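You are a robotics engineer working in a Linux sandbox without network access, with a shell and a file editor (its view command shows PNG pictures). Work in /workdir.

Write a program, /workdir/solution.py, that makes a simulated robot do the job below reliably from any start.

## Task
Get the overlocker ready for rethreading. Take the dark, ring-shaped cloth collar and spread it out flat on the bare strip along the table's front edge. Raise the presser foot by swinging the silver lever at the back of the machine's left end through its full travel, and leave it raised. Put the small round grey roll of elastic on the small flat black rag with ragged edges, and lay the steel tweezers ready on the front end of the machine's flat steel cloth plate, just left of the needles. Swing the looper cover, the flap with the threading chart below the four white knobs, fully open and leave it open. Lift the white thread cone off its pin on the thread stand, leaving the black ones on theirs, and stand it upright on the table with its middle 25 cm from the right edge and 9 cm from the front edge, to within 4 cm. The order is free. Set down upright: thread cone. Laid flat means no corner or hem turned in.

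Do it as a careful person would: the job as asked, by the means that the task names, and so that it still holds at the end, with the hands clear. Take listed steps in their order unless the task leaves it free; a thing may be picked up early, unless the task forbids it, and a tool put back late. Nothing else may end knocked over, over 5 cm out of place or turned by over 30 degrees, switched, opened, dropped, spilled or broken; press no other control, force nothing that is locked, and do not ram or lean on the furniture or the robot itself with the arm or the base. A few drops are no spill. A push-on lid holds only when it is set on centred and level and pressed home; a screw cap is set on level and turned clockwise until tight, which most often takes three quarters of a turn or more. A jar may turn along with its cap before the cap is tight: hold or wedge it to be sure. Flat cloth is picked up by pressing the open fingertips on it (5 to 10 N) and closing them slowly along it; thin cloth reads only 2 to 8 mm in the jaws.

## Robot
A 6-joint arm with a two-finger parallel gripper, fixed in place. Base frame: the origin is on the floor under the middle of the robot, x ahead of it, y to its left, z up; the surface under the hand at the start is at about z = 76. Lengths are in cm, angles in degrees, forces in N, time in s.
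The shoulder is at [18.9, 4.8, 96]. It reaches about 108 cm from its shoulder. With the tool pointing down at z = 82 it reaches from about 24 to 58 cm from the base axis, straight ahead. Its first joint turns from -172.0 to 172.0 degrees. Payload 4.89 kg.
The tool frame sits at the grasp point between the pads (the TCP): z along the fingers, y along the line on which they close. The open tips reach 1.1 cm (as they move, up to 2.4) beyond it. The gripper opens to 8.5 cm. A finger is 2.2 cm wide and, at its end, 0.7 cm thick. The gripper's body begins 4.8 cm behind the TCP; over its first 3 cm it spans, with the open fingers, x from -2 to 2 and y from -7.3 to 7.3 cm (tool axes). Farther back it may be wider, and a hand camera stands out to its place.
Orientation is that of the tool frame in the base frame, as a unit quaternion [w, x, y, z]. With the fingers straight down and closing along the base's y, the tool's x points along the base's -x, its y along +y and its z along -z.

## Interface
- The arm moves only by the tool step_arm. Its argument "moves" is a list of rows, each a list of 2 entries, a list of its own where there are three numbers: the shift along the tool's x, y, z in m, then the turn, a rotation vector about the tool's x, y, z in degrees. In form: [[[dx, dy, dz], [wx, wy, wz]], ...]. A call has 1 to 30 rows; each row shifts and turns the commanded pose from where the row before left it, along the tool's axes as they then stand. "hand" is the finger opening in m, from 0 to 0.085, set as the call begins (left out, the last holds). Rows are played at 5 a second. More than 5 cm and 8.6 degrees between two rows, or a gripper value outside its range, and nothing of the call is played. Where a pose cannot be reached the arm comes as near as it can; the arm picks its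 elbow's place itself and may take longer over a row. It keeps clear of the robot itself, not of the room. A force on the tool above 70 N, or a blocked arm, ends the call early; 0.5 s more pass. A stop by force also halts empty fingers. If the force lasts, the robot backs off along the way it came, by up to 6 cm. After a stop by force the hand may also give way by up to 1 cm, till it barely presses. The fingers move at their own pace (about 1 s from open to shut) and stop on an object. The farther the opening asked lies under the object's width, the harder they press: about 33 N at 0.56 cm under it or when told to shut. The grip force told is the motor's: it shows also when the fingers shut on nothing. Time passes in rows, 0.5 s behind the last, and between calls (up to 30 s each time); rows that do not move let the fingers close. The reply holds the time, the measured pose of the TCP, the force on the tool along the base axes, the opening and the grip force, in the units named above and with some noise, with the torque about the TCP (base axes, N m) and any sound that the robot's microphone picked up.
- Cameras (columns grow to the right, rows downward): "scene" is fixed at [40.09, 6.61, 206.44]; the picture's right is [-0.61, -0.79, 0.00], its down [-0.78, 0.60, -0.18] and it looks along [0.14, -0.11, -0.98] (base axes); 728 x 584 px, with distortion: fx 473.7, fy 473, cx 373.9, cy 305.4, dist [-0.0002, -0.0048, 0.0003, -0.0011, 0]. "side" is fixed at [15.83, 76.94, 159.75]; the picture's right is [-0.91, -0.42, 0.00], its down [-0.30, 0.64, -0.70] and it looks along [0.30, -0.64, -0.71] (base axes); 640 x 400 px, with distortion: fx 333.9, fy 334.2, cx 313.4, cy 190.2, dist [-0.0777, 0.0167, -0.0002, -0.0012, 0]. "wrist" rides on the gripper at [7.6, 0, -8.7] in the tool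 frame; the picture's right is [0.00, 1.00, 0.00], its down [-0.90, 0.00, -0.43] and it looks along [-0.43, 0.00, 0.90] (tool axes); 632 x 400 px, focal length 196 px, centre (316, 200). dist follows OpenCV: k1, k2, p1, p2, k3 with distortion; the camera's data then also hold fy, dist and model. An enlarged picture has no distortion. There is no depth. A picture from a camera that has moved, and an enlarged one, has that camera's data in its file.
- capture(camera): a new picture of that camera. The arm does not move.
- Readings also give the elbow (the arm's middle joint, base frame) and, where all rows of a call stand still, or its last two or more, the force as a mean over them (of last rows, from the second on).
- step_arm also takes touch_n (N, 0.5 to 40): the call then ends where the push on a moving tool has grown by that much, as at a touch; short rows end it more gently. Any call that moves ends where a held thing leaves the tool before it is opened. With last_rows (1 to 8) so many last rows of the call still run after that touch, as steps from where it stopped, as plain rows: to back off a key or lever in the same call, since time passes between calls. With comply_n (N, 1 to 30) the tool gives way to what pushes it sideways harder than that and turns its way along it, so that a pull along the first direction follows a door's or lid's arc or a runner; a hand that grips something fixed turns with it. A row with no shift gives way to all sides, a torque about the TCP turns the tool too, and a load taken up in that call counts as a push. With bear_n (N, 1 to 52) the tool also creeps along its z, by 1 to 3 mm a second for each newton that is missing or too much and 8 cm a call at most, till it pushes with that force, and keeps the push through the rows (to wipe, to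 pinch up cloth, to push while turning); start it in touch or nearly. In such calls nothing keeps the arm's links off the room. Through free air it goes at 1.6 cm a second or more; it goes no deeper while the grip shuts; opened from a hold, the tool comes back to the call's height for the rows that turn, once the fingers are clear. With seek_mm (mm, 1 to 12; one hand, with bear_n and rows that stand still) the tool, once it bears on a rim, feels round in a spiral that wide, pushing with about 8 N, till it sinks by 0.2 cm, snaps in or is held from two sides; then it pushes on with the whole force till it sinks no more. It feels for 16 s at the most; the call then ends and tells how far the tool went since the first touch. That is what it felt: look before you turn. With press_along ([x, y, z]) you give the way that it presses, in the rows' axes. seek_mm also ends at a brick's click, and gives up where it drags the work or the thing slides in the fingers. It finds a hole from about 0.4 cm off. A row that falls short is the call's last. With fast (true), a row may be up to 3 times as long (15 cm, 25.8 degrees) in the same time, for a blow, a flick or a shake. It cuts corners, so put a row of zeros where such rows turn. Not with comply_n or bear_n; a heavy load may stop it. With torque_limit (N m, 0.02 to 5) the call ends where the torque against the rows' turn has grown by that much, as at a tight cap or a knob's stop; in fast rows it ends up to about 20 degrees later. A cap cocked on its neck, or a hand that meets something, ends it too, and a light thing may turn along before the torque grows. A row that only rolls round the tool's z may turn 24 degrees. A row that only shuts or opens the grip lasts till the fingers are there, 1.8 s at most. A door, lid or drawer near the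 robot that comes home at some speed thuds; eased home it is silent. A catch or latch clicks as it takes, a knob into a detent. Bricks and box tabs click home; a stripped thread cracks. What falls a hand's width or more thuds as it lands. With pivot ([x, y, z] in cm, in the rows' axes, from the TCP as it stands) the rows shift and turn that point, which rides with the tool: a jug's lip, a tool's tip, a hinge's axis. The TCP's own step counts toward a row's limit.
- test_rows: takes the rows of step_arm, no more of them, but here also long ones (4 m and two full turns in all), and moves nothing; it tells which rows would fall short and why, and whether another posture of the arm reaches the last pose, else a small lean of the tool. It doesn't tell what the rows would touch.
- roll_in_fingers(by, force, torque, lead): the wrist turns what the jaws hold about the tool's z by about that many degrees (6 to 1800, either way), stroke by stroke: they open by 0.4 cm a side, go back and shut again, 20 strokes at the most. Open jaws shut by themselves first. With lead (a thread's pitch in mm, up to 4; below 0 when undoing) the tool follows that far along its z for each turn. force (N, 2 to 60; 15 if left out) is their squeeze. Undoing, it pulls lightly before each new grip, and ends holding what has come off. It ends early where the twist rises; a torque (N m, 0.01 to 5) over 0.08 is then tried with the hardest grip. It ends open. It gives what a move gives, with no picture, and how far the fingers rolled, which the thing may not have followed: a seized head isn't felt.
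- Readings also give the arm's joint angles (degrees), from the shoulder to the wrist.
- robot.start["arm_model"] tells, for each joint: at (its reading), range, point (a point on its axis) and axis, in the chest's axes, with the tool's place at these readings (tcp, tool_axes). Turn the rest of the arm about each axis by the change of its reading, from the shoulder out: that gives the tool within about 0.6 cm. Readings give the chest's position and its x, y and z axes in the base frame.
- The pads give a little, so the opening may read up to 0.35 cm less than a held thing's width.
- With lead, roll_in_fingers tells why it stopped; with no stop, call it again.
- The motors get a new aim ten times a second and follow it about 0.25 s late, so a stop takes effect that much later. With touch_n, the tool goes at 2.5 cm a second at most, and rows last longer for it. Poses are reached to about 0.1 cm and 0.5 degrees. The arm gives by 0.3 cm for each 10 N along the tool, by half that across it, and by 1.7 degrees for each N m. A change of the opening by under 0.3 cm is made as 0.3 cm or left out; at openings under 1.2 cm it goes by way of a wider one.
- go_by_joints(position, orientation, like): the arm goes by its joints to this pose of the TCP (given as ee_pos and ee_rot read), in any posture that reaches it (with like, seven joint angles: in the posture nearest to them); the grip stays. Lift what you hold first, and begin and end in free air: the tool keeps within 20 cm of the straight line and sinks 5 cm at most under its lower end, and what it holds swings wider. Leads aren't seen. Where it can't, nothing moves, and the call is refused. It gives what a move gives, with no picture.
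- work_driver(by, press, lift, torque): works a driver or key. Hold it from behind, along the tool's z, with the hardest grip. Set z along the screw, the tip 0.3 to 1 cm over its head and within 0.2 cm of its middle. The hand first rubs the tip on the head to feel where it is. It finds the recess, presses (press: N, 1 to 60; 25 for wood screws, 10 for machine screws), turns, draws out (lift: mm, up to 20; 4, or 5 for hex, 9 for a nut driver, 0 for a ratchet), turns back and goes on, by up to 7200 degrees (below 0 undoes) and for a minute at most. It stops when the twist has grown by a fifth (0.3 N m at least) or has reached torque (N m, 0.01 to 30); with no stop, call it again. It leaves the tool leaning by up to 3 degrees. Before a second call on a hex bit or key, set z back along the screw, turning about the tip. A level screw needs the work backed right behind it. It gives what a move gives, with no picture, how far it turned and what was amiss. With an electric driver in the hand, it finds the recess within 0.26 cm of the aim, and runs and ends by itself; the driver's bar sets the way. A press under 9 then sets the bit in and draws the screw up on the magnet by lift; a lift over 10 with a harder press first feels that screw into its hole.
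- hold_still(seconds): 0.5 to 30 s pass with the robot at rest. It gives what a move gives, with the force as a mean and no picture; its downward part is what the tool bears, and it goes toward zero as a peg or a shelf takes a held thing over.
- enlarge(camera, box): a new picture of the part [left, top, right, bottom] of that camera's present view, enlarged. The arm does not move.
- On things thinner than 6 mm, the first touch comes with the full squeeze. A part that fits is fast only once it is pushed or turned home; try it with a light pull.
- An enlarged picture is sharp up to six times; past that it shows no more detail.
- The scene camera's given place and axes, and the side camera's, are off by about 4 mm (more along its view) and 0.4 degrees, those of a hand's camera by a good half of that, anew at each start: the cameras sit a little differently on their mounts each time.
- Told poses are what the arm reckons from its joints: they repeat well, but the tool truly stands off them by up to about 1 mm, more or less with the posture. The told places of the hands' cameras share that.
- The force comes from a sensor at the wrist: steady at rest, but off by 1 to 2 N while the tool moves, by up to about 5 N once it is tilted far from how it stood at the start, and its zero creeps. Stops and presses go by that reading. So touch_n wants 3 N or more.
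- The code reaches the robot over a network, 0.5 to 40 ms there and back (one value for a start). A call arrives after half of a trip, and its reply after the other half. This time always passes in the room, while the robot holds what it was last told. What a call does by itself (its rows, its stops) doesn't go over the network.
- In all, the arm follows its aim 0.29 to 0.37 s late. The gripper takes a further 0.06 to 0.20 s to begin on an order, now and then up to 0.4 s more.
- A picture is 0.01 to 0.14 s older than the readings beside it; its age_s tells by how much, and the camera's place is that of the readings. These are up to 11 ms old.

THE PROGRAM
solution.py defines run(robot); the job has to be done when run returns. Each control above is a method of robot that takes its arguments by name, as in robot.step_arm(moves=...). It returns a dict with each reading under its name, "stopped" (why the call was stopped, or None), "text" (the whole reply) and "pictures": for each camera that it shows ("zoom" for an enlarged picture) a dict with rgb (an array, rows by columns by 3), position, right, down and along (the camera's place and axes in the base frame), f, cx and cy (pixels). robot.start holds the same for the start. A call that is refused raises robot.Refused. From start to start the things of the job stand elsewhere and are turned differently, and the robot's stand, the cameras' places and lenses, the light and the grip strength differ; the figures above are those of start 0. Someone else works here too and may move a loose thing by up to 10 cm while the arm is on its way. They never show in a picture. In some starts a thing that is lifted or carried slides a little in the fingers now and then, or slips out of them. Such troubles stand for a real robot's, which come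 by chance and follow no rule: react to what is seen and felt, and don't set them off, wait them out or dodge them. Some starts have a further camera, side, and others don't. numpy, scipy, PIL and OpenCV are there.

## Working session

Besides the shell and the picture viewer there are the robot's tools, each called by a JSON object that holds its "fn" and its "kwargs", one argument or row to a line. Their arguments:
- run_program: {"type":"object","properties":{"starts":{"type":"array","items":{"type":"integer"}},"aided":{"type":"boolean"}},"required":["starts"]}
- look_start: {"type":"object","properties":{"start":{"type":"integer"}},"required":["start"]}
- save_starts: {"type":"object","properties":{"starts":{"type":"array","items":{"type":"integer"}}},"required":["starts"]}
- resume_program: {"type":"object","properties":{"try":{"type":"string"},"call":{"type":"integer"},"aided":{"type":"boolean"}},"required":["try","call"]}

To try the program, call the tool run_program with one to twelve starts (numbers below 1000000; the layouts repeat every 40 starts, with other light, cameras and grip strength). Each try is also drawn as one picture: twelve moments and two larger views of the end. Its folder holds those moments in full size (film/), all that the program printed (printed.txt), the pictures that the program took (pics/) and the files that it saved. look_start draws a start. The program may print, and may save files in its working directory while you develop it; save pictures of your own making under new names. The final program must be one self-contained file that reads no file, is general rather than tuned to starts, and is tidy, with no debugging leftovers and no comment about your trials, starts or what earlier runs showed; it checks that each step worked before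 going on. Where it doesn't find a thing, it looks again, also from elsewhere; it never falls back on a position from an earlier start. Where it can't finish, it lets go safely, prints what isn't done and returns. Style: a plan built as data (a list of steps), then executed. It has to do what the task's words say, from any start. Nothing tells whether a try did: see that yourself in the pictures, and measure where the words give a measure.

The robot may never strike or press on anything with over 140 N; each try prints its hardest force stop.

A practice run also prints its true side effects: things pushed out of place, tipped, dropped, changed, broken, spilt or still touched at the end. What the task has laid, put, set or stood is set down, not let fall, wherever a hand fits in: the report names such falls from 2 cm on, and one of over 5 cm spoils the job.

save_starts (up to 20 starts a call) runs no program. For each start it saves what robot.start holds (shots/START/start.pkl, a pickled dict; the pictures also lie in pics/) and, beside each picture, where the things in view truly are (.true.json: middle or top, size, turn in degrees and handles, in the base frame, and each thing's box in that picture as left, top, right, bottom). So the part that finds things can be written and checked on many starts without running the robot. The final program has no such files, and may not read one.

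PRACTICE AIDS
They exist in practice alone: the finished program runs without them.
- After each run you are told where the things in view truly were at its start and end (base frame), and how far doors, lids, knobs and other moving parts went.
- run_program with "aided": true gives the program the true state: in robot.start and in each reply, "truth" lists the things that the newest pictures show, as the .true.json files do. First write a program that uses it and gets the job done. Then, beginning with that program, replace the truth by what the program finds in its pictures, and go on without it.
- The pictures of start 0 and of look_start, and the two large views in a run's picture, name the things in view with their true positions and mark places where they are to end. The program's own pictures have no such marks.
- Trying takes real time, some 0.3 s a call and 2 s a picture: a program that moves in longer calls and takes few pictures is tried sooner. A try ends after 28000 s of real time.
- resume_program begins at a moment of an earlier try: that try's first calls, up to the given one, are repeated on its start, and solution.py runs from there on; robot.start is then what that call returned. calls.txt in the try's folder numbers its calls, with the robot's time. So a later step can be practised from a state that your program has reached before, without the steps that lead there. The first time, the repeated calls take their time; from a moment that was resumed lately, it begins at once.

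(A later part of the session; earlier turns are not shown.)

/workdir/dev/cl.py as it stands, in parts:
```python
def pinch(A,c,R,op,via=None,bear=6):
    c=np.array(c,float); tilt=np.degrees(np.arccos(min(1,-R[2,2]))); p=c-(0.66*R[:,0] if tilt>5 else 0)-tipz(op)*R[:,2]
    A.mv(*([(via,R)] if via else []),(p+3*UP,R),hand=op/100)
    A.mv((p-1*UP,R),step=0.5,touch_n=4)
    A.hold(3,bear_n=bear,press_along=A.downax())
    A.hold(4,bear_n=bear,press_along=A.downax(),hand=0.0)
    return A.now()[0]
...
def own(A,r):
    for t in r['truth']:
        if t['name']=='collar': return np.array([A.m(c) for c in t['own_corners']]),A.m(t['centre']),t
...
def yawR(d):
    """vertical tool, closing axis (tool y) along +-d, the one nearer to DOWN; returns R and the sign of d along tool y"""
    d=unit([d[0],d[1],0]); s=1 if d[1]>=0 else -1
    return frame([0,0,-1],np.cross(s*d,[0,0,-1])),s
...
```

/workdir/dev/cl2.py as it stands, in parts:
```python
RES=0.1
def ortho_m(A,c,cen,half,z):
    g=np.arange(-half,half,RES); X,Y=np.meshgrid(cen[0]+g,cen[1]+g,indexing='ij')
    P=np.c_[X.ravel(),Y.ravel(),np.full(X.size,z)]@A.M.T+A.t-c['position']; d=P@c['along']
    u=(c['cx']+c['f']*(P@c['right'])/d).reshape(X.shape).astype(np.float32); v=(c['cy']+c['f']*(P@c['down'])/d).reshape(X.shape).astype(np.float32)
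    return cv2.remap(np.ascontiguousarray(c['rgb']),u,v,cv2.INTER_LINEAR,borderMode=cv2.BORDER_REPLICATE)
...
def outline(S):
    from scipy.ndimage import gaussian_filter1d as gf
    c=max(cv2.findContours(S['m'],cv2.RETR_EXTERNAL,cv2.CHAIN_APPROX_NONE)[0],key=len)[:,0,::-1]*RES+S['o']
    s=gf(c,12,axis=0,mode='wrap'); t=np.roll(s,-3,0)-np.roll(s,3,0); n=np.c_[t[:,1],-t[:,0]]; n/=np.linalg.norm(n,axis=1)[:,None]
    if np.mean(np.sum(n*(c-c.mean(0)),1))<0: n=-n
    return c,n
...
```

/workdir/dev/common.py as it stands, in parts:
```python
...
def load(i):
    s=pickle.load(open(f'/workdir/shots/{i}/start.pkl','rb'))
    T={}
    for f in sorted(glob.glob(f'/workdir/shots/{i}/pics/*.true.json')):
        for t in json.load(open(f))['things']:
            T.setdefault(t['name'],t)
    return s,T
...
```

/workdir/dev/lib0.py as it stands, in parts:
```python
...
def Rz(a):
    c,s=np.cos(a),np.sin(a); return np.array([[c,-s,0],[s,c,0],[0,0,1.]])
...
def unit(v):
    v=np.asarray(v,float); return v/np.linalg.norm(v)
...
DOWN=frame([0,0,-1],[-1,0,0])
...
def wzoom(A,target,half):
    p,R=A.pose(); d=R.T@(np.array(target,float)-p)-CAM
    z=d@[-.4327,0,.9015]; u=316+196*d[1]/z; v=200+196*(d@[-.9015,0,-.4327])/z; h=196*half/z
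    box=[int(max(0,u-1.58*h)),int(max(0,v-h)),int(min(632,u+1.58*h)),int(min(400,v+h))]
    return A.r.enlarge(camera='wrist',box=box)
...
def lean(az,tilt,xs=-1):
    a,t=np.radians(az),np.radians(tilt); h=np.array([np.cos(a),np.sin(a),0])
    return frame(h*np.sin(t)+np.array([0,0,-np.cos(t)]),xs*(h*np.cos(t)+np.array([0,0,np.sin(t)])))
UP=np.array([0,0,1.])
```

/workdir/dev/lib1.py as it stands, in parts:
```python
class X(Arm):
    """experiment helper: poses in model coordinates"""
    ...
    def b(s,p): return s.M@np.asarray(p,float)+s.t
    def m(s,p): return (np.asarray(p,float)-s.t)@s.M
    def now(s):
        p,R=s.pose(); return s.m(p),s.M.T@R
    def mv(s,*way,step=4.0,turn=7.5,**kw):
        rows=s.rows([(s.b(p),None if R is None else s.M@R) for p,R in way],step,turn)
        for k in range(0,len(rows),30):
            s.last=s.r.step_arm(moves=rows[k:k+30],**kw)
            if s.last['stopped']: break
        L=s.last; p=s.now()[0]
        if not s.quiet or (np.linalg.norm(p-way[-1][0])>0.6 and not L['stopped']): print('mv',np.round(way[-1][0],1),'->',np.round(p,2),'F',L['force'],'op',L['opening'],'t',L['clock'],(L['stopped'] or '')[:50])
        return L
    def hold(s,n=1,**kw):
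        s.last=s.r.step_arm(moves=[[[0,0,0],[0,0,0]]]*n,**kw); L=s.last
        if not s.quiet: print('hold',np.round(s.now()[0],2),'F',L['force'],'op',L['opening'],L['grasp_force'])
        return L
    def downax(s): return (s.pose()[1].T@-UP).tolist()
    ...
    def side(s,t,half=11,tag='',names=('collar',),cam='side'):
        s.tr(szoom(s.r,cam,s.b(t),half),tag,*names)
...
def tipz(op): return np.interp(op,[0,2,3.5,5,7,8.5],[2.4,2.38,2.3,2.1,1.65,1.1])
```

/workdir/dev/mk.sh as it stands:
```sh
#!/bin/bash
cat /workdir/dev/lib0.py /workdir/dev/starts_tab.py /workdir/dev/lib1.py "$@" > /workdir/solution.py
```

View /workdir/dev/m2.png

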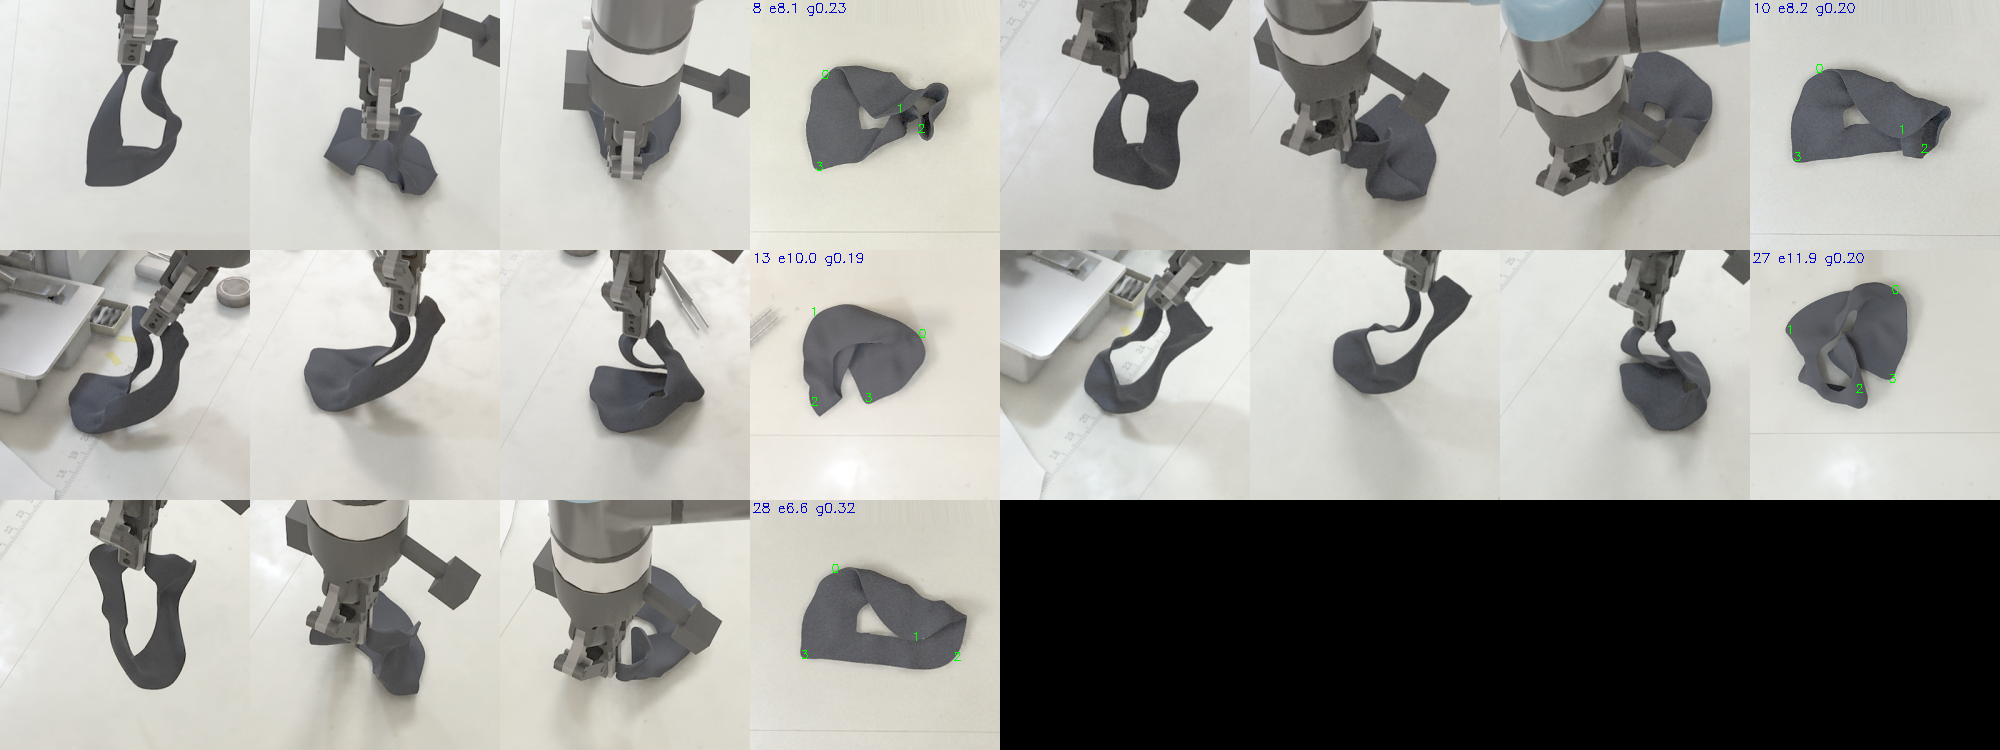

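View /workdir/dev/m.png

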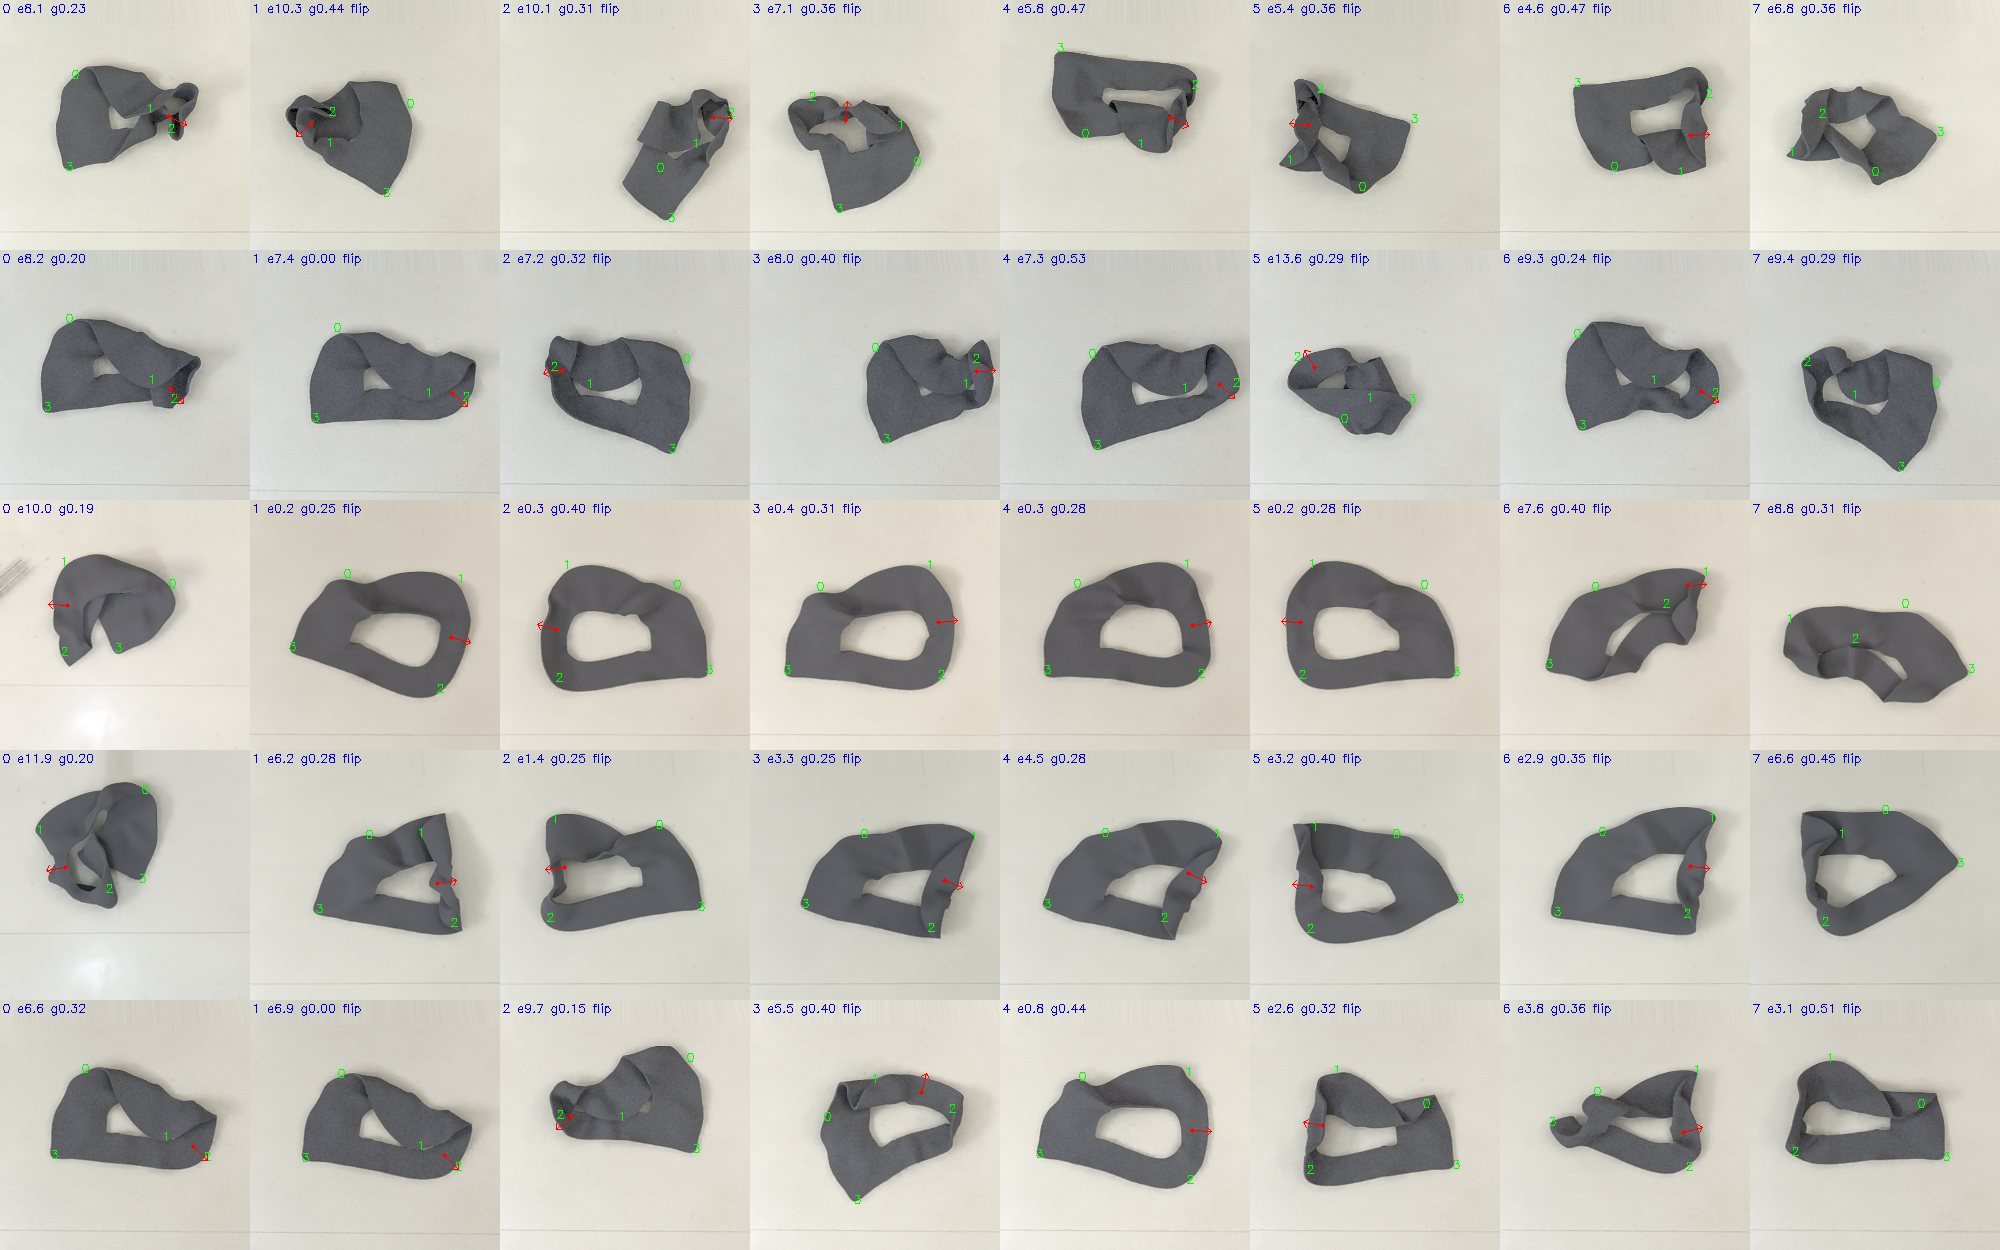

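```bash
cd /workdir; cat > dev/cl3.py <<'EOF'
def see2(A,cen,via=()):
    for k in range(3):
        A.mv(*via,([cen[0]+6.5,cen[1],96],DOWN),step=4.9,turn=8.5); via=(); r=wzoom(A,A.b([cen[0],cen[1],76]),13.5); c=r['pictures']['zoom']
        im=ortho_m(A,c,cen,12.5,76.4); g=im.astype(float).mean(2); m=(g<0.45*np.percentile(g,70)).astype(np.uint8)
        m[:max(0,int((22.6-cen[0]+12.5)/RES))]=0
        n,lab,st,ce=cv2.connectedComponentsWithStats(m); i=1+np.argmax(st[1:,4]); m=(lab==i).astype(np.uint8)
        mid=np.array(cen[:2])-12.5+ce[i][::-1]*RES
        if not(m[0].any() or m[-1].any() or m[:,0].any() or m[:,-1].any()): break
        if k<2: cen=mid
    C,_,t=own(A,r); d=np.r_[np.linalg.norm(C-np.roll(C,-1,0),axis=1),np.linalg.norm(C[:2]-C[2:],axis=1)]
    err=np.max(np.array([11.5,11.2,15.4,9.1,15,17.8])-d)
    return dict(im=im,m=m,o=np.array(cen[:2])-12.5,mid=mid,C=C,d=d,err=err,open=t['lies_open'],top=t['top_z'],area=m.sum()*RES**2,t=A.last['clock'])
def rec2(act,S):
    with open('log2.pkl','ab') as f: pickle.dump((act,S),f)
    open('log.txt','a').write('%s -> err %.1f open %.2f top %.1f area %.0f t %.0f\n'%(act,S['err'],S['open'],S['top'],S['area'],S['t']))
def pinch3(A,q,n,op,bear=6):
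    R,s=yawR(n); p=np.array([q[0],q[1],76.2+tipz(op)])
    A.mv((p+4*UP,R),(p+0.8*UP,R),hand=op/100,step=4.9,turn=8.5); A.mv((p-1*UP,R),step=0.5,touch_n=4)
    A.hold(2,bear_n=bear); L=A.hold(3,bear_n=bear,hand=0.0)
    return A.now()[0],R,s,L['opening']
def lay4(A,pre,s,c,op,hang=16,k=1.3,sweep=0,step=2,back=0):
    c=np.array([c[0],c[1],0.]); d=np.array([0,s,0.]); l=np.array([1.,0,0])
    e=c+d*(6.5+back)+[0,0,79.6]; a=e-d*hang*k+[0,0,hang-1.1]; off=-l*sweep/2
    A.mv(*pre,(a+off+3*UP,DOWN),(a+off,DOWN),step=4,turn=8.5)
    way=[]
    for f in np.linspace(0,1,9)[1:]:
        w=np.clip((f-0.5)*2,0,1); way.append((a+(e-a)*f+off+l*sweep*w,Rz(-s*w*np.arctan(sweep/14))@DOWN))
    if back: way.append((way[-1][0]-d*back,way[-1][1]))
    A.mv(*way,step=step)
    p,R=A.now(); A.mv((p-2*UP,R),step=0.5,touch_n=4)
    A.hold(2,bear_n=4,hand=op/100)
    return [(A.now()[0]+4*UP,R)]
EOF
cat > dev/e14.py <<'EOF'
V={8:(0,62.4,-1,8),10:(0,62.4,-1,5),13:(3,64,-1,0),27:(3,64,1,0),28:(3,64,-1,6),29:(0,61.8,-1,6)}
def run(robot):
    A=X(robot); A.quiet=True; A.tr=lambda *a:None; sl,x,s,sw=V[A.id]; c=[37,22]; rng=np.random.default_rng(A.id); t0=time.time()
    A.mv(([45,-5,112],DOWN)); R=lean(0,30); via=[50,-5,98]
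    if sl:
        p=np.array([62.6,-6.3,82.6])-0.66*R[:,0]-2.4*R[:,2]
        A.mv((via,R),(p+2*UP,R),hand=0.0); A.mv((p-UP,R),step=0.5,touch_n=3); A.mv((A.now()[0]+[sl,0,0],R),step=0.6,bear_n=5,press_along=A.downax()); A.mv((A.now()[0]+[-1,0,3],R)); via=None
    A.side([63,-3,80]); p=pinch(A,[x,-6.3,82.6],R,2.4,via); g=A.last['opening']
    A.mv((p+[-1,1,5],R),(p+[-5,3,13],R),step=1.5); A.side(p+[-5,3,4])
    up=lay4(A,[],s,c,2.4,sweep=sw); S=see2(A,c,up); rec2(dict(v=V[A.id],grip=g),S)
    for it in range(70):
        P,N=outline(S); C=S['C'][:,:2]; ax=unit(C[1]+C[2]-C[0]-C[3]); r=rng.random(); t=round(rng.uniform(0.35,0.7),2)
        if S['d'][1]>9.5 and r<0.8: which='narrow'; T=C[1]+(C[2]-C[1])*t+2*ax
        elif rng.random()<0.5: which='wide'; t=round(rng.uniform(0.2,0.8),2); T=C[0]+(C[3]-C[0])*t-ax
        else: which='any'; T=P[rng.integers(len(P))]
        i=np.argmin(np.linalg.norm(P-T,axis=1))
        a=dict(which=which,t=t,inset=round(rng.uniform(1.1,1.8),2),op=float(rng.choice([2.0,2.4,3.0])),flip=int(rng.choice([-1,1])),k=float(rng.choice([1.0,1.3,1.7])),sweep=int(rng.choice([0,0,-6,6])),step=float(rng.choice([1.5,3.5])),back=int(rng.choice([0,2])))
        q=P[i]-N[i]*a['inset']; p,R,s,g=pinch3(A,q,N[i],a['op']); n=np.r_[N[i],0]; a.update(grip=g,q=np.round(q,2).tolist(),n=np.round(N[i],3).tolist())
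        if g<0.05: A.hold(1,hand=0.02); S=see2(A,S['mid'],[(p+4*UP,R)])
        else:
            up=lay4(A,[(p-n*1+UP*6,R),(p-n*3+UP*19,R)],s*a['flip'],c,a['op'],k=a['k'],sweep=a['sweep'],step=a['step'],back=a['back']); S=see2(A,c,up)
        rec2(a,S)
    print('real',time.time()-t0)
EOF
cat > dev/logs.py <<'EOF'
import pickle,glob,cv2,numpy as np,sys
def read(d):
    L=[]
    with open(f'/workdir/runs/{d}/log2.pkl','rb') as f:
        while True:
            try: L.append(pickle.load(f))
            except Exception: return L
def dirs(*ns): return [d.split('/')[-1] for n in ns for d in sorted(glob.glob(f'/workdir/runs/{n}_start*'),key=lambda d:int(d.split('start')[1]))]
def tile(S,nxt=None,txt='',size=200):
    im=(255*(S['im'][:,:,::-1]/255.)**0.5).astype(np.uint8).copy()
    px=lambda p:tuple(int(v) for v in ((np.array(p[:2])-S['o'])/0.1)[::-1])
    for i,c in enumerate(S.get('C',[])): cv2.putText(im,str(i),px(c),0,0.5,(0,255,0),1)
    if nxt and 'q' in nxt: q=np.array(nxt['q']); cv2.arrowedLine(im,px(q),px(q+2*np.array(nxt['n'])),(0,0,255),2,tipLength=0.3); cv2.circle(im,px(q),3,(0,0,255),-1)
    im=cv2.resize(im,(size,size),interpolation=cv2.INTER_AREA); cv2.putText(im,txt,(2,12),0,0.38,(200,0,0),1); return im
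def sheet(tiles,cols,out='/workdir/dev/m.png'):
    tiles=list(tiles)
    while len(tiles)%cols: tiles.append(tiles[0]*0)
    cv2.imwrite(out,np.vstack([np.hstack(tiles[k:k+cols]) for k in range(0,len(tiles),cols)]))
def pairs(*ns):
    for d in dirs(*ns):
        try: L=read(d)
        except FileNotFoundError: continue
        for k in range(1,len(L)): yield L[k-1][1],L[k][0],L[k][1],(d,k)
flat=lambda S:S['err']<1.0 and S['area']>122
EOF
dev/mk.sh dev/cl.py dev/cl2.py dev/cl3.py dev/e14.py
```

```text
(no output)
```

{"fn": "run_program", "kwargs": {
  "starts": [8,10,13,27,28,29],
  "aided": true
}}

```text
start 8: the program ran to its end; ended at 1394 s after 688 calls; force stops 0; side effects: none; picture: runs/020_start8/film.png
truly, at the start (base frame, cm): collar middle [63.3, 8.1, 80.2], its own corners [[61.8, 10.7, 76.1], [60.1, 3.6, 77.1], [66.8, 3.4, 82.6], [68.8, 12.5, 76.3]], 67% lying open; sewing table front top [35.5, 1.0, 76.0], turned -90.0 degrees; foot lifter lever middle [83.0, 4.8, 95.0], turned to -0.0 degrees (shut 0.0, open 40.0); elastic roll middle [53.0, -22.9, 76.6], turned 179.0 degrees; rag middle [60.3, -37.3, 76.2], its own corners [[58.2, -28.6, 76.1], [55.4, -43.9, 76.2], [66.0, -44.8, 76.1], [64.4, -30.1, 76.1]], 100% lying open; tweezers middle [45.7, -18.7, 76.4], turned 61.0 degrees; cloth plate top [66.0, 3.0, 82.5], turned -90.0 degrees; looper cover middle [66.7, -13.3, 84.5], turned to -0.0 degrees (shut 0.0, open 80.0); part-used thread cone middle [78.2, -47.4, 98.4], turned -30.0 degrees; lamp head middle [65.2, -2.2, 108.6], turned to 0.0 degrees (shut -50.0, open 50.0); foot pressure screw middle [75.8, -1.0, 100.6], turned to 0.0 degrees (shut -180.0, open 180.0)
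truly, at the end (base frame, cm): collar middle [37.0, 34.2, 76.6], its own corners [[41.1, 29.5, 76.1], [39.6, 37.3, 78.0], [30.5, 33.7, 76.1], [40.7, 36.9, 76.1]], 65% lying open; sewing table front top [35.5, 1.0, 76.0], turned -90.0 degrees; foot lifter lever middle [83.0, 4.8, 95.0], turned to -0.0 degrees (shut 0.0, open 40.0); elastic roll middle [53.0, -22.9, 76.6], turned 179.0 degrees; rag middle [60.3, -37.3, 76.2], its own corners [[58.2, -28.6, 76.1], [55.4, -43.9, 76.2], [66.0, -44.8, 76.1], [64.4, -30.1, 76.1]], 100% lying open; tweezers middle [45.7, -18.7, 76.4], turned 61.0 degrees; cloth plate top [66.0, 3.0, 82.5], turned -90.0 degrees; looper cover middle [66.7, -13.3, 84.5], turned to -0.0 degrees (shut 0.0, open 80.0); part-used thread cone middle [78.2, -47.4, 98.4], turned -30.0 degrees; shirt front piece middle [66.5, 28.0, 76.3], its own corners [[54.1, 39.9, 76.3], [57.5, 16.8, 76.3], [83.1, 21.8, 76.1], [72.7, 37.2, 76.5]], 100% lying open; lamp head middle [65.2, -2.2, 108.6], turned to 0.0 degrees (shut -50.0, open 50.0); needle bar middle [69.1, -1.6, 87.6], slid to 0.0 (shut 0.0, open 2.0)
truly, parts that move: foot lifter lever turns from 0 (shut) to 40 (open) degrees: -0 at the start, -0 to -0 on the way, -0 at the end; looper cover turns from 0 (shut) to 80 (open) degrees: -0 at the start, -0 to -0 on the way, -0 at the end; lamp head turns from -50 (shut) to 50 (open) degrees: 0 at the start, 0 to 0 on the way, 0 at the end; foot pressure screw turns from -180 (shut) to 180 (open) degrees: 0 at the start, 0 to 0 on the way, 0 at the end; left needle tension knob turns from -120 (shut) to 120 (open) degrees: 0 at the start, 0 to 0 on the way, 0 at the end; right needle tension knob turns from -120 (shut) to 120 (open) degrees: 0 at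 the start, 0 to 0 on the way, 0 at the end; needle bar slides from 0 (shut) to 20 (open) mm: 0 at the start, 0 to 0 on the way, 0 at the end; upper looper tension knob turns from -120 (shut) to 120 (open) degrees: 0 at the start, 0 to 0 on the way, 0 at the end
real 3252.419366121292

start 10: the program ran to its end; ended at 1349 s after 686 calls; force stops 0; side effects: none; picture: runs/020_start10/film.png
truly, at the start (base frame, cm): collar middle [63.3, 8.1, 80.2], its own corners [[61.8, 10.7, 76.1], [60.1, 3.6, 77.1], [66.8, 3.4, 82.6], [68.8, 12.4, 76.3]], 67% lying open; sewing table front top [35.5, 1.0, 76.0], turned -90.0 degrees; foot lifter lever middle [83.0, 4.8, 95.0], turned to -0.0 degrees (shut 0.0, open 40.0); elastic roll middle [46.5, -11.4, 76.6], turned -48.0 degrees; rag middle [60.2, -37.3, 76.2], its own corners [[58.2, -28.6, 76.1], [55.3, -43.9, 76.2], [65.9, -44.8, 76.1], [64.4, -30.1, 76.1]], 100% lying open; tweezers middle [57.2, -17.4, 76.4], turned -82.0 degrees; cloth plate top [66.0, 3.0, 82.5], turned -90.0 degrees; looper cover middle [66.7, -13.4, 84.5], turned to -0.0 degrees (shut 0.0, open 80.0); part-used thread cone middle [78.2, -47.4, 98.4], turned -30.0 degrees; lamp head middle [65.2, -2.2, 108.6], turned to 0.0 degrees (shut -50.0, open 50.0); foot pressure screw middle [75.8, -1.0, 100.6], turned to 0.0 degrees (shut -180.0, open 180.0); left needle tension knob middle [65.8, -9.9, 93.7], turned to 0.0 degrees (shut -120.0, open 120.0)
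truly, at the end (base frame, cm): collar middle [39.5, 31.9, 76.7], its own corners [[37.9, 27.3, 76.9], [38.2, 38.9, 76.1], [40.1, 35.6, 76.2], [33.6, 24.9, 76.1]], 69% lying open; sewing table front top [35.5, 1.0, 76.0], turned -90.0 degrees; foot lifter lever middle [83.0, 4.8, 95.0], turned to -0.0 degrees (shut 0.0, open 40.0); elastic roll middle [46.5, -11.4, 76.6], turned -48.0 degrees; rag middle [60.2, -37.3, 76.2], its own corners [[58.2, -28.6, 76.1], [55.3, -43.9, 76.2], [65.9, -44.8, 76.1], [64.4, -30.1, 76.1]], 100% lying open; tweezers middle [57.2, -17.4, 76.4], turned -82.0 degrees; cloth plate top [66.0, 3.0, 82.5], turned -90.0 degrees; looper cover middle [66.7, -13.4, 84.5], turned to -0.0 degrees (shut 0.0, open 80.0); part-used thread cone middle [78.2, -47.4, 98.4], turned -30.0 degrees; shirt front piece middle [66.5, 28.0, 76.3], its own corners [[54.1, 39.9, 76.3], [57.5, 16.7, 76.3], [83.1, 21.7, 76.1], [72.7, 37.2, 76.5]], 100% lying open; lamp head middle [65.2, -2.2, 108.6], turned to 0.0 degrees (shut -50.0, open 50.0); needle bar middle [69.1, -1.6, 87.6], slid to 0.0 (shut 0.0, open 2.0)
truly, parts that move: foot lifter lever turns from 0 (shut) to 40 (open) degrees: -0 at the start, -0 to -0 on the way, -0 at the end; looper cover turns from 0 (shut) to 80 (open) degrees: -0 at the start, -0 to -0 on the way, -0 at the end; lamp head turns from -50 (shut) to 50 (open) degrees: 0 at the start, 0 to 0 on the way, 0 at the end; foot pressure screw turns from -180 (shut) to 180 (open) degrees: 0 at the start, 0 to 0 on the way, 0 at the end; left needle tension knob turns from -120 (shut) to 120 (open) degrees: 0 at the start, 0 to 0 on the way, 0 at the end; right needle tension knob turns from -120 (shut) to 120 (open) degrees: 0 at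 the start, 0 to 0 on the way, 0 at the end; needle bar slides from 0 (shut) to 20 (open) mm: 0 at the start, 0 to 0 on the way, 0 at the end; upper looper tension knob turns from -120 (shut) to 120 (open) degrees: 0 at the start, 0 to 0 on the way, 0 at the end
real 3144.8522458076477

start 13: the program ran to its end; ended at 1458 s after 706 calls; force stops 0; side effects: none; picture: runs/020_start13/film.png
truly, at the start (base frame, cm): collar middle [63.3, 8.1, 80.2], its own corners [[61.8, 10.7, 76.1], [60.1, 3.6, 77.1], [66.8, 3.4, 82.6], [68.8, 12.4, 76.3]], 67% lying open; sewing table front top [35.5, 1.0, 76.0], turned -90.0 degrees; foot lifter lever middle [83.0, 4.8, 95.0], turned to -0.0 degrees (shut 0.0, open 40.0); elastic roll middle [52.3, -15.0, 76.6], turned -13.0 degrees; rag middle [60.2, -37.3, 76.2], its own corners [[58.2, -28.6, 76.1], [55.3, -43.9, 76.2], [65.9, -44.8, 76.1], [64.4, -30.1, 76.1]], 100% lying open; tweezers middle [40.8, -11.6, 76.4], turned 130.0 degrees; cloth plate top [66.0, 3.0, 82.5], turned -90.0 degrees; looper cover middle [66.7, -13.4, 84.5], turned to -0.0 degrees (shut 0.0, open 80.0); part-used thread cone middle [78.2, -47.4, 98.4], turned -30.0 degrees
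truly, at the end (base frame, cm): collar middle [40.7, 31.2, 77.1], its own corners [[42.2, 25.2, 76.5], [38.1, 32.8, 77.2], [42.0, 34.5, 76.1], [35.4, 29.8, 76.1]], 60% lying open; sewing table front top [35.5, 1.0, 76.0], turned -90.0 degrees; foot lifter lever middle [83.0, 4.8, 95.0], turned to -0.0 degrees (shut 0.0, open 40.0); elastic roll middle [52.3, -15.0, 76.6], turned -13.0 degrees; rag middle [60.2, -37.3, 76.2], its own corners [[58.2, -28.6, 76.1], [55.3, -43.9, 76.2], [65.9, -44.8, 76.1], [64.4, -30.1, 76.1]], 100% lying open; tweezers middle [40.8, -11.6, 76.4], turned 130.0 degrees; cloth plate top [66.0, 3.0, 82.5], turned -90.0 degrees; looper cover middle [66.7, -13.4, 84.5], turned to -0.0 degrees (shut 0.0, open 80.0); part-used thread cone middle [78.2, -47.4, 98.4], turned -30.0 degrees; shirt front piece middle [66.5, 28.0, 76.3], its own corners [[54.1, 39.9, 76.3], [57.5, 16.7, 76.3], [83.1, 21.7, 76.1], [72.7, 37.2, 76.5]], 100% lying open; lamp head middle [65.2, -2.2, 108.6], turned to 0.0 degrees (shut -50.0, open 50.0); needle bar middle [69.1, -1.6, 87.6], slid to 0.0 (shut 0.0, open 2.0)
truly, parts that move: foot lifter lever turns from 0 (shut) to 40 (open) degrees: -0 at the start, -0 to -0 on the way, -0 at the end; looper cover turns from 0 (shut) to 80 (open) degrees: -0 at the start, -0 to -0 on the way, -0 at the end; lamp head turns from -50 (shut) to 50 (open) degrees: 0 at the start, 0 to 0 on the way, 0 at the end; left needle tension knob turns from -120 (shut) to 120 (open) degrees: 0 at the start, 0 to 0 on the way, 0 at the end; right needle tension knob turns from -120 (shut) to 120 (open) degrees: 0 at the start, 0 to 0 on the way, 0 at the end; foot pressure screw turns from -180 (shut) to 180 (open) degrees: 0 at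 the start, 0 to 0 on the way, 0 at the end; needle bar slides from 0 (shut) to 20 (open) mm: 0 at the start, 0 to 0 on the way, 0 at the end; upper looper tension knob turns from -120 (shut) to 120 (open) degrees: 0 at the start, 0 to 0 on the way, 0 at the end
real 3346.413305044174

start 27: the program ran to its end; ended at 1381 s after 713 calls; force stops 1, the hardest at 70 N; side effects: none; picture: runs/020_start27/film.png
truly, at the start (base frame, cm): collar middle [63.3, 8.1, 80.2], its own corners [[61.8, 10.7, 76.1], [60.1, 3.6, 77.1], [66.8, 3.4, 82.6], [68.8, 12.4, 76.3]], 67% lying open; sewing table front top [35.5, 1.0, 76.0], turned -90.0 degrees; foot lifter lever middle [83.0, 4.8, 95.0], turned to -0.0 degrees (shut 0.0, open 40.0); elastic roll middle [53.9, -23.2, 76.6], turned 123.0 degrees; rag middle [60.2, -37.3, 76.2], its own corners [[58.2, -28.6, 76.1], [55.3, -43.9, 76.2], [65.9, -44.8, 76.1], [64.4, -30.1, 76.1]], 100% lying open; tweezers middle [44.0, -22.6, 76.4], turned -71.0 degrees; cloth plate top [66.0, 3.0, 82.5], turned -90.0 degrees; looper cover middle [66.7, -13.4, 84.5], turned to -0.0 degrees (shut 0.0, open 80.0); part-used thread cone middle [78.2, -47.4, 98.4], turned -30.0 degrees; machine thread middle [70.8, -28.5, 106.5]; needle magnet middle [70.4, -26.5, 98.8], turned -70.0 degrees; machine thread middle [74.2, -25.7, 106.5]; lower looper tension knob middle [65.8, -19.5, 93.7], turned to 0.0 degrees (shut -120.0, open 120.0); upper looper tension knob middle [65.8, -16.3, 93.7], turned to 0.0 degrees (shut -120.0, open 120.0); lamp head middle [65.2, -2.2, 108.6], turned to 0.0 degrees (shut -50.0, open 50.0); right needle tension knob middle [65.8, -13.1, 93.7], turned to 0.0 degrees (shut -120.0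, open 120.0)
truly, at the end (base frame, cm): collar middle [35.7, 29.0, 76.6], its own corners [[37.8, 26.1, 76.1], [30.7, 34.8, 76.3], [38.8, 32.7, 76.1], [42.3, 25.7, 76.1]], 74% lying open; sewing table front top [35.5, 1.0, 76.0], turned -90.0 degrees; foot lifter lever middle [83.0, 4.8, 95.0], turned to -0.0 degrees (shut 0.0, open 40.0); elastic roll middle [53.9, -23.2, 76.6], turned 123.0 degrees; rag middle [60.2, -37.3, 76.2], its own corners [[58.2, -28.6, 76.1], [55.3, -43.9, 76.2], [65.9, -44.8, 76.1], [64.4, -30.1, 76.1]], 100% lying open; tweezers middle [44.0, -22.6, 76.4], turned -71.0 degrees; cloth plate top [66.0, 3.0, 82.5], turned -90.0 degrees; looper cover middle [66.7, -13.4, 84.5], turned to -0.0 degrees (shut 0.0, open 80.0); part-used thread cone middle [78.2, -47.4, 98.4], turned -30.0 degrees; shirt front piece middle [66.5, 28.0, 76.3], its own corners [[54.1, 39.9, 76.3], [57.5, 16.7, 76.3], [83.1, 21.7, 76.1], [72.7, 37.2, 76.5]], 100% lying open; lamp head middle [65.2, -2.2, 108.6], turned to 0.0 degrees (shut -50.0, open 50.0); needle bar middle [69.1, -1.6, 87.6], slid to 0.0 (shut 0.0, open 2.0)
truly, parts that move: foot lifter lever turns from 0 (shut) to 40 (open) degrees: -0 at the start, -0 to -0 on the way, -0 at the end; looper cover turns from 0 (shut) to 80 (open) degrees: -0 at the start, -0 to -0 on the way, -0 at the end; lower looper tension knob turns from -120 (shut) to 120 (open) degrees: 0 at the start, 0 to 0 on the way, 0 at the end; upper looper tension knob turns from -120 (shut) to 120 (open) degrees: 0 at the start, 0 to 0 on the way, 0 at the end; lamp head turns from -50 (shut) to 50 (open) degrees: 0 at the start, 0 to 0 on the way, 0 at the end; right needle tension knob turns from -120 (shut) to 120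 (open) degrees: 0 at the start, 0 to 0 on the way, 0 at the end; left needle tension knob turns from -120 (shut) to 120 (open) degrees: 0 at the start, 0 to 0 on the way, 0 at the end; foot pressure screw turns from -180 (shut) to 180 (open) degrees: 0 at the start, 0 to 0 on the way, 0 at the end
real 3348.9015567302704

start 28: the program ran to its end; ended at 1422 s after 692 calls; force stops 0; side effects: none; picture: runs/020_start28/film.png
truly, at the start (base frame, cm): collar middle [63.3, 8.1, 80.2], its own corners [[61.8, 10.7, 76.1], [60.1, 3.6, 77.1], [66.8, 3.4, 82.6], [68.8, 12.4, 76.3]], 67% lying open; sewing table front top [35.5, 1.0, 76.0], turned -90.0 degrees; foot lifter lever middle [83.0, 4.8, 95.0], turned to -0.0 degrees (shut 0.0, open 40.0); elastic roll middle [45.7, -16.0, 76.6], turned 14.0 degrees; rag middle [60.2, -37.3, 76.2], its own corners [[58.2, -28.6, 76.1], [55.3, -43.9, 76.2], [65.9, -44.8, 76.1], [64.4, -30.1, 76.1]], 100% lying open; tweezers middle [57.2, -17.4, 76.4], turned -82.0 degrees; cloth plate top [66.0, 3.0, 82.5], turned -90.0 degrees; looper cover middle [66.7, -13.4, 84.5], turned to -0.0 degrees (shut 0.0, open 80.0); part-used thread cone middle [78.2, -47.4, 98.4], turned -30.0 degrees; lamp head middle [65.2, -2.2, 108.6], turned to 0.0 degrees (shut -50.0, open 50.0); foot pressure screw middle [75.8, -1.0, 100.6], turned to 0.0 degrees (shut -180.0, open 180.0); lamp neck middle [74.7, -13.2, 105.2], turned to 0.0 degrees (shut -25.0, open 70.0); left needle tension knob middle [65.8, -9.9, 93.7], turned to 0.0 degrees (shut -120.0, open 120.0); oil plug middle [77.4, -10.5, 99.6], turned -90.0 degrees; needle bar middle [69.1, -1.6, 87.6], slid to 0.0 (shut 0.0, open 2.0); right needle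 tension knob middle [65.8, -13.1, 93.7], turned to 0.0 degrees (shut -120.0, open 120.0)
truly, at the end (base frame, cm): collar middle [30.5, 33.7, 76.8], its own corners [[31.9, 40.7, 77.0], [31.0, 29.5, 76.2], [27.8, 28.3, 76.1], [38.4, 37.1, 76.5]], 73% lying open; sewing table front top [35.5, 1.0, 76.0], turned -90.0 degrees; foot lifter lever middle [83.0, 4.8, 95.0], turned to -0.0 degrees (shut 0.0, open 40.0); elastic roll middle [45.7, -16.0, 76.6], turned 14.0 degrees; rag middle [60.2, -37.3, 76.2], its own corners [[58.2, -28.6, 76.1], [55.3, -43.9, 76.2], [65.9, -44.8, 76.1], [64.4, -30.1, 76.1]], 100% lying open; tweezers middle [57.2, -17.4, 76.4], turned -82.0 degrees; cloth plate top [66.0, 3.0, 82.5], turned -90.0 degrees; looper cover middle [66.7, -13.4, 84.5], turned to -0.0 degrees (shut 0.0, open 80.0); part-used thread cone middle [78.2, -47.4, 98.4], turned -30.0 degrees; shirt front piece middle [66.5, 28.0, 76.3], its own corners [[54.1, 39.9, 76.3], [57.5, 16.7, 76.3], [83.1, 21.7, 76.1], [72.7, 37.2, 76.5]], 100% lying open
truly, parts that move: foot lifter lever turns from 0 (shut) to 40 (open) degrees: -0 at the start, -0 to -0 on the way, -0 at the end; looper cover turns from 0 (shut) to 80 (open) degrees: -0 at the start, -0 to -0 on the way, -0 at the end; lamp head turns from -50 (shut) to 50 (open) degrees: 0 at the start, 0 to 0 on the way, 0 at the end; foot pressure screw turns from -180 (shut) to 180 (open) degrees: 0 at the start, 0 to 0 on the way, 0 at the end; lamp neck turns from -25 (shut) to 70 (open) degrees: 0 at the start, 0 to 0 on the way, 0 at the end; left needle tension knob turns from -120 (shut) to 120 (open) degrees: 0 at the start, 0 to 0 on the way, 0 at the end; needle bar slides from 0 (shut) to 20 (open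) mm: 0 at the start, 0 to 0 on the way, 0 at the end; right needle tension knob turns from -120 (shut) to 120 (open) degrees: 0 at the start, 0 to 0 on the way, 0 at the end
real 3339.29909992218

start 29: the program ran to its end; ended at 1394 s after 685 calls; force stops 0; side effects: none; picture: runs/020_start29/film.png
truly, at the start (base frame, cm): collar middle [63.3, 8.1, 80.2], its own corners [[61.8, 10.7, 76.1], [60.1, 3.6, 77.1], [66.8, 3.4, 82.6], [68.8, 12.4, 76.3]], 67% lying open; sewing table front top [35.5, 1.0, 76.0], turned -90.0 degrees; foot lifter lever middle [83.0, 4.8, 95.0], turned to -0.0 degrees (shut 0.0, open 40.0); elastic roll middle [45.4, -18.6, 76.6], turned 100.0 degrees; rag middle [60.2, -37.3, 76.2], its own corners [[58.2, -28.6, 76.1], [55.3, -43.9, 76.2], [65.9, -44.8, 76.1], [64.4, -30.1, 76.1]], 100% lying open; tweezers middle [57.2, -17.4, 76.4], turned -82.0 degrees; cloth plate top [66.0, 3.0, 82.5], turned -90.0 degrees; looper cover middle [66.7, -13.4, 84.5], turned to -0.0 degrees (shut 0.0, open 80.0); part-used thread cone middle [78.2, -47.4, 98.4], turned -30.0 degrees; lamp head middle [65.2, -2.2, 108.6], turned to 0.0 degrees (shut -50.0, open 50.0); foot pressure screw middle [75.8, -1.0, 100.6], turned to 0.0 degrees (shut -180.0, open 180.0); left needle tension knob middle [65.8, -9.9, 93.7], turned to 0.0 degrees (shut -120.0, open 120.0); lamp neck middle [74.7, -13.2, 105.2], turned to 0.0 degrees (shut -25.0, open 70.0); needle bar middle [69.1, -1.6, 87.6], slid to 0.0 (shut 0.0, open 2.0); right needle tension knob middle [65.8, -13.1, 93.7], turned to 0.0 degrees (shut -120.0, open 120.0); oil plug middle [77.4, -10.5, 99.6], turned -90.0 degrees
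truly, at the end (base frame, cm): collar middle [36.6, 39.0, 77.0], its own corners [[33.0, 39.7, 76.6], [40.4, 42.7, 76.1], [40.6, 39.7, 76.1], [27.6, 39.4, 76.1]], 61% lying open; sewing table front top [35.5, 1.0, 76.0], turned -90.0 degrees; foot lifter lever middle [83.0, 4.8, 95.0], turned to -0.0 degrees (shut 0.0, open 40.0); elastic roll middle [45.4, -18.6, 76.6], turned 100.0 degrees; rag middle [60.2, -37.3, 76.2], its own corners [[58.2, -28.6, 76.1], [55.3, -43.9, 76.2], [65.9, -44.8, 76.1], [64.4, -30.1, 76.1]], 100% lying open; tweezers middle [57.2, -17.4, 76.4], turned -82.0 degrees; cloth plate top [66.0, 3.0, 82.5], turned -90.0 degrees; looper cover middle [66.7, -13.4, 84.5], turned to -0.0 degrees (shut 0.0, open 80.0); part-used thread cone middle [78.2, -47.4, 98.4], turned -30.0 degrees; shirt front piece middle [66.5, 28.0, 76.3], its own corners [[54.1, 39.9, 76.3], [57.5, 16.7, 76.3], [83.1, 21.7, 76.1], [72.7, 37.2, 76.5]], 100% lying open; half-sewn raglan front middle [82.3, 51.1, 76.3], its own corners [[52.4, 71.4, 73.6], [54.0, 40.0, 76.1], [113.1, 28.2, 76.4], [107.4, 60.2, 76.1]], 99% lying open
truly, parts that move: foot lifter lever turns from 0 (shut) to 40 (open) degrees: -0 at the start, -0 to -0 on the way, -0 at the end; looper cover turns from 0 (shut) to 80 (open) degrees: -0 at the start, -0 to -0 on the way, -0 at the end; lamp head turns from -50 (shut) to 50 (open) degrees: 0 at the start, 0 to 0 on the way, 0 at the end; foot pressure screw turns from -180 (shut) to 180 (open) degrees: 0 at the start, 0 to 0 on the way, 0 at the end; left needle tension knob turns from -120 (shut) to 120 (open) degrees: 0 at the start, 0 to 0 on the way, 0 at the end; lamp neck turns from -25 (shut) to 70 (open) degrees: 0 at the start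, 0 to 0 on the way, 0 at the end; needle bar slides from 0 (shut) to 20 (open) mm: 0 at the start, 0 to 0 on the way, 0 at the end; right needle tension knob turns from -120 (shut) to 120 (open) degrees: 0 at the start, 0 to 0 on the way, 0 at the end
real 3032.184590101242
```

```bash
cd /workdir/dev; python - <<'EOF'
from logs import *
T=[]
for d in dirs('020'):
    L=read(d); print(d,L[0][0],'err %.1f'%L[0][1]['err'],''.join('F' if flat(S) else '.' if a.get('grip',1)<0.05 else str(int((S['area']-35)//10)) for a,S in L))
    for k in range(10): T.append(tile(L[k][1],L[k+1][0],'%d e%.1f f%s sw%s'%(k,L[k][1]['err'],L[k+1][0]['flip'],L[k+1][0]['sweep'])))
sheet(T,10)
EOF
```

```text
020_start8 {'v': (0, 62.4, -1, 8), 'grip': 0.21} err 0.1 FF9844558881383..9F554..277.4.5347.83545.66.6677773554.46764546.773.334
020_start10 {'v': (0, 62.4, -1, 5), 'grip': 0.29} err 0.0 F5.6434565.247554.5.4456488F94876896556F8847799FFF684555.5F7.77.F775.54
020_start13 {'v': (3, 64, -1, 0), 'grip': 0.25} err 6.9 8567756FF8F956357F8F985.72668777445543257.686.5.45.65466689527885445373
020_start27 {'v': (3, 64, 1, 0), 'grip': 0.2} err 8.4 7476F8698F6FFF67F7F7FFF9910FF87989.5.44.34646996537.7.2623666866.545855.
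020_start28 {'v': (3, 64, -1, 6), 'grip': 0.21} err 6.9 71.3588556653365.553.6653356564.3.4577645455778366.53.6456..6462355433.
020_start29 {'v': (0, 61.8, -1, 6), 'grip': 0.28} err 3.8 93475F98.88637263442.555..4.5..5410745F98.55.F8886784449.9936.7.7.27433.
```

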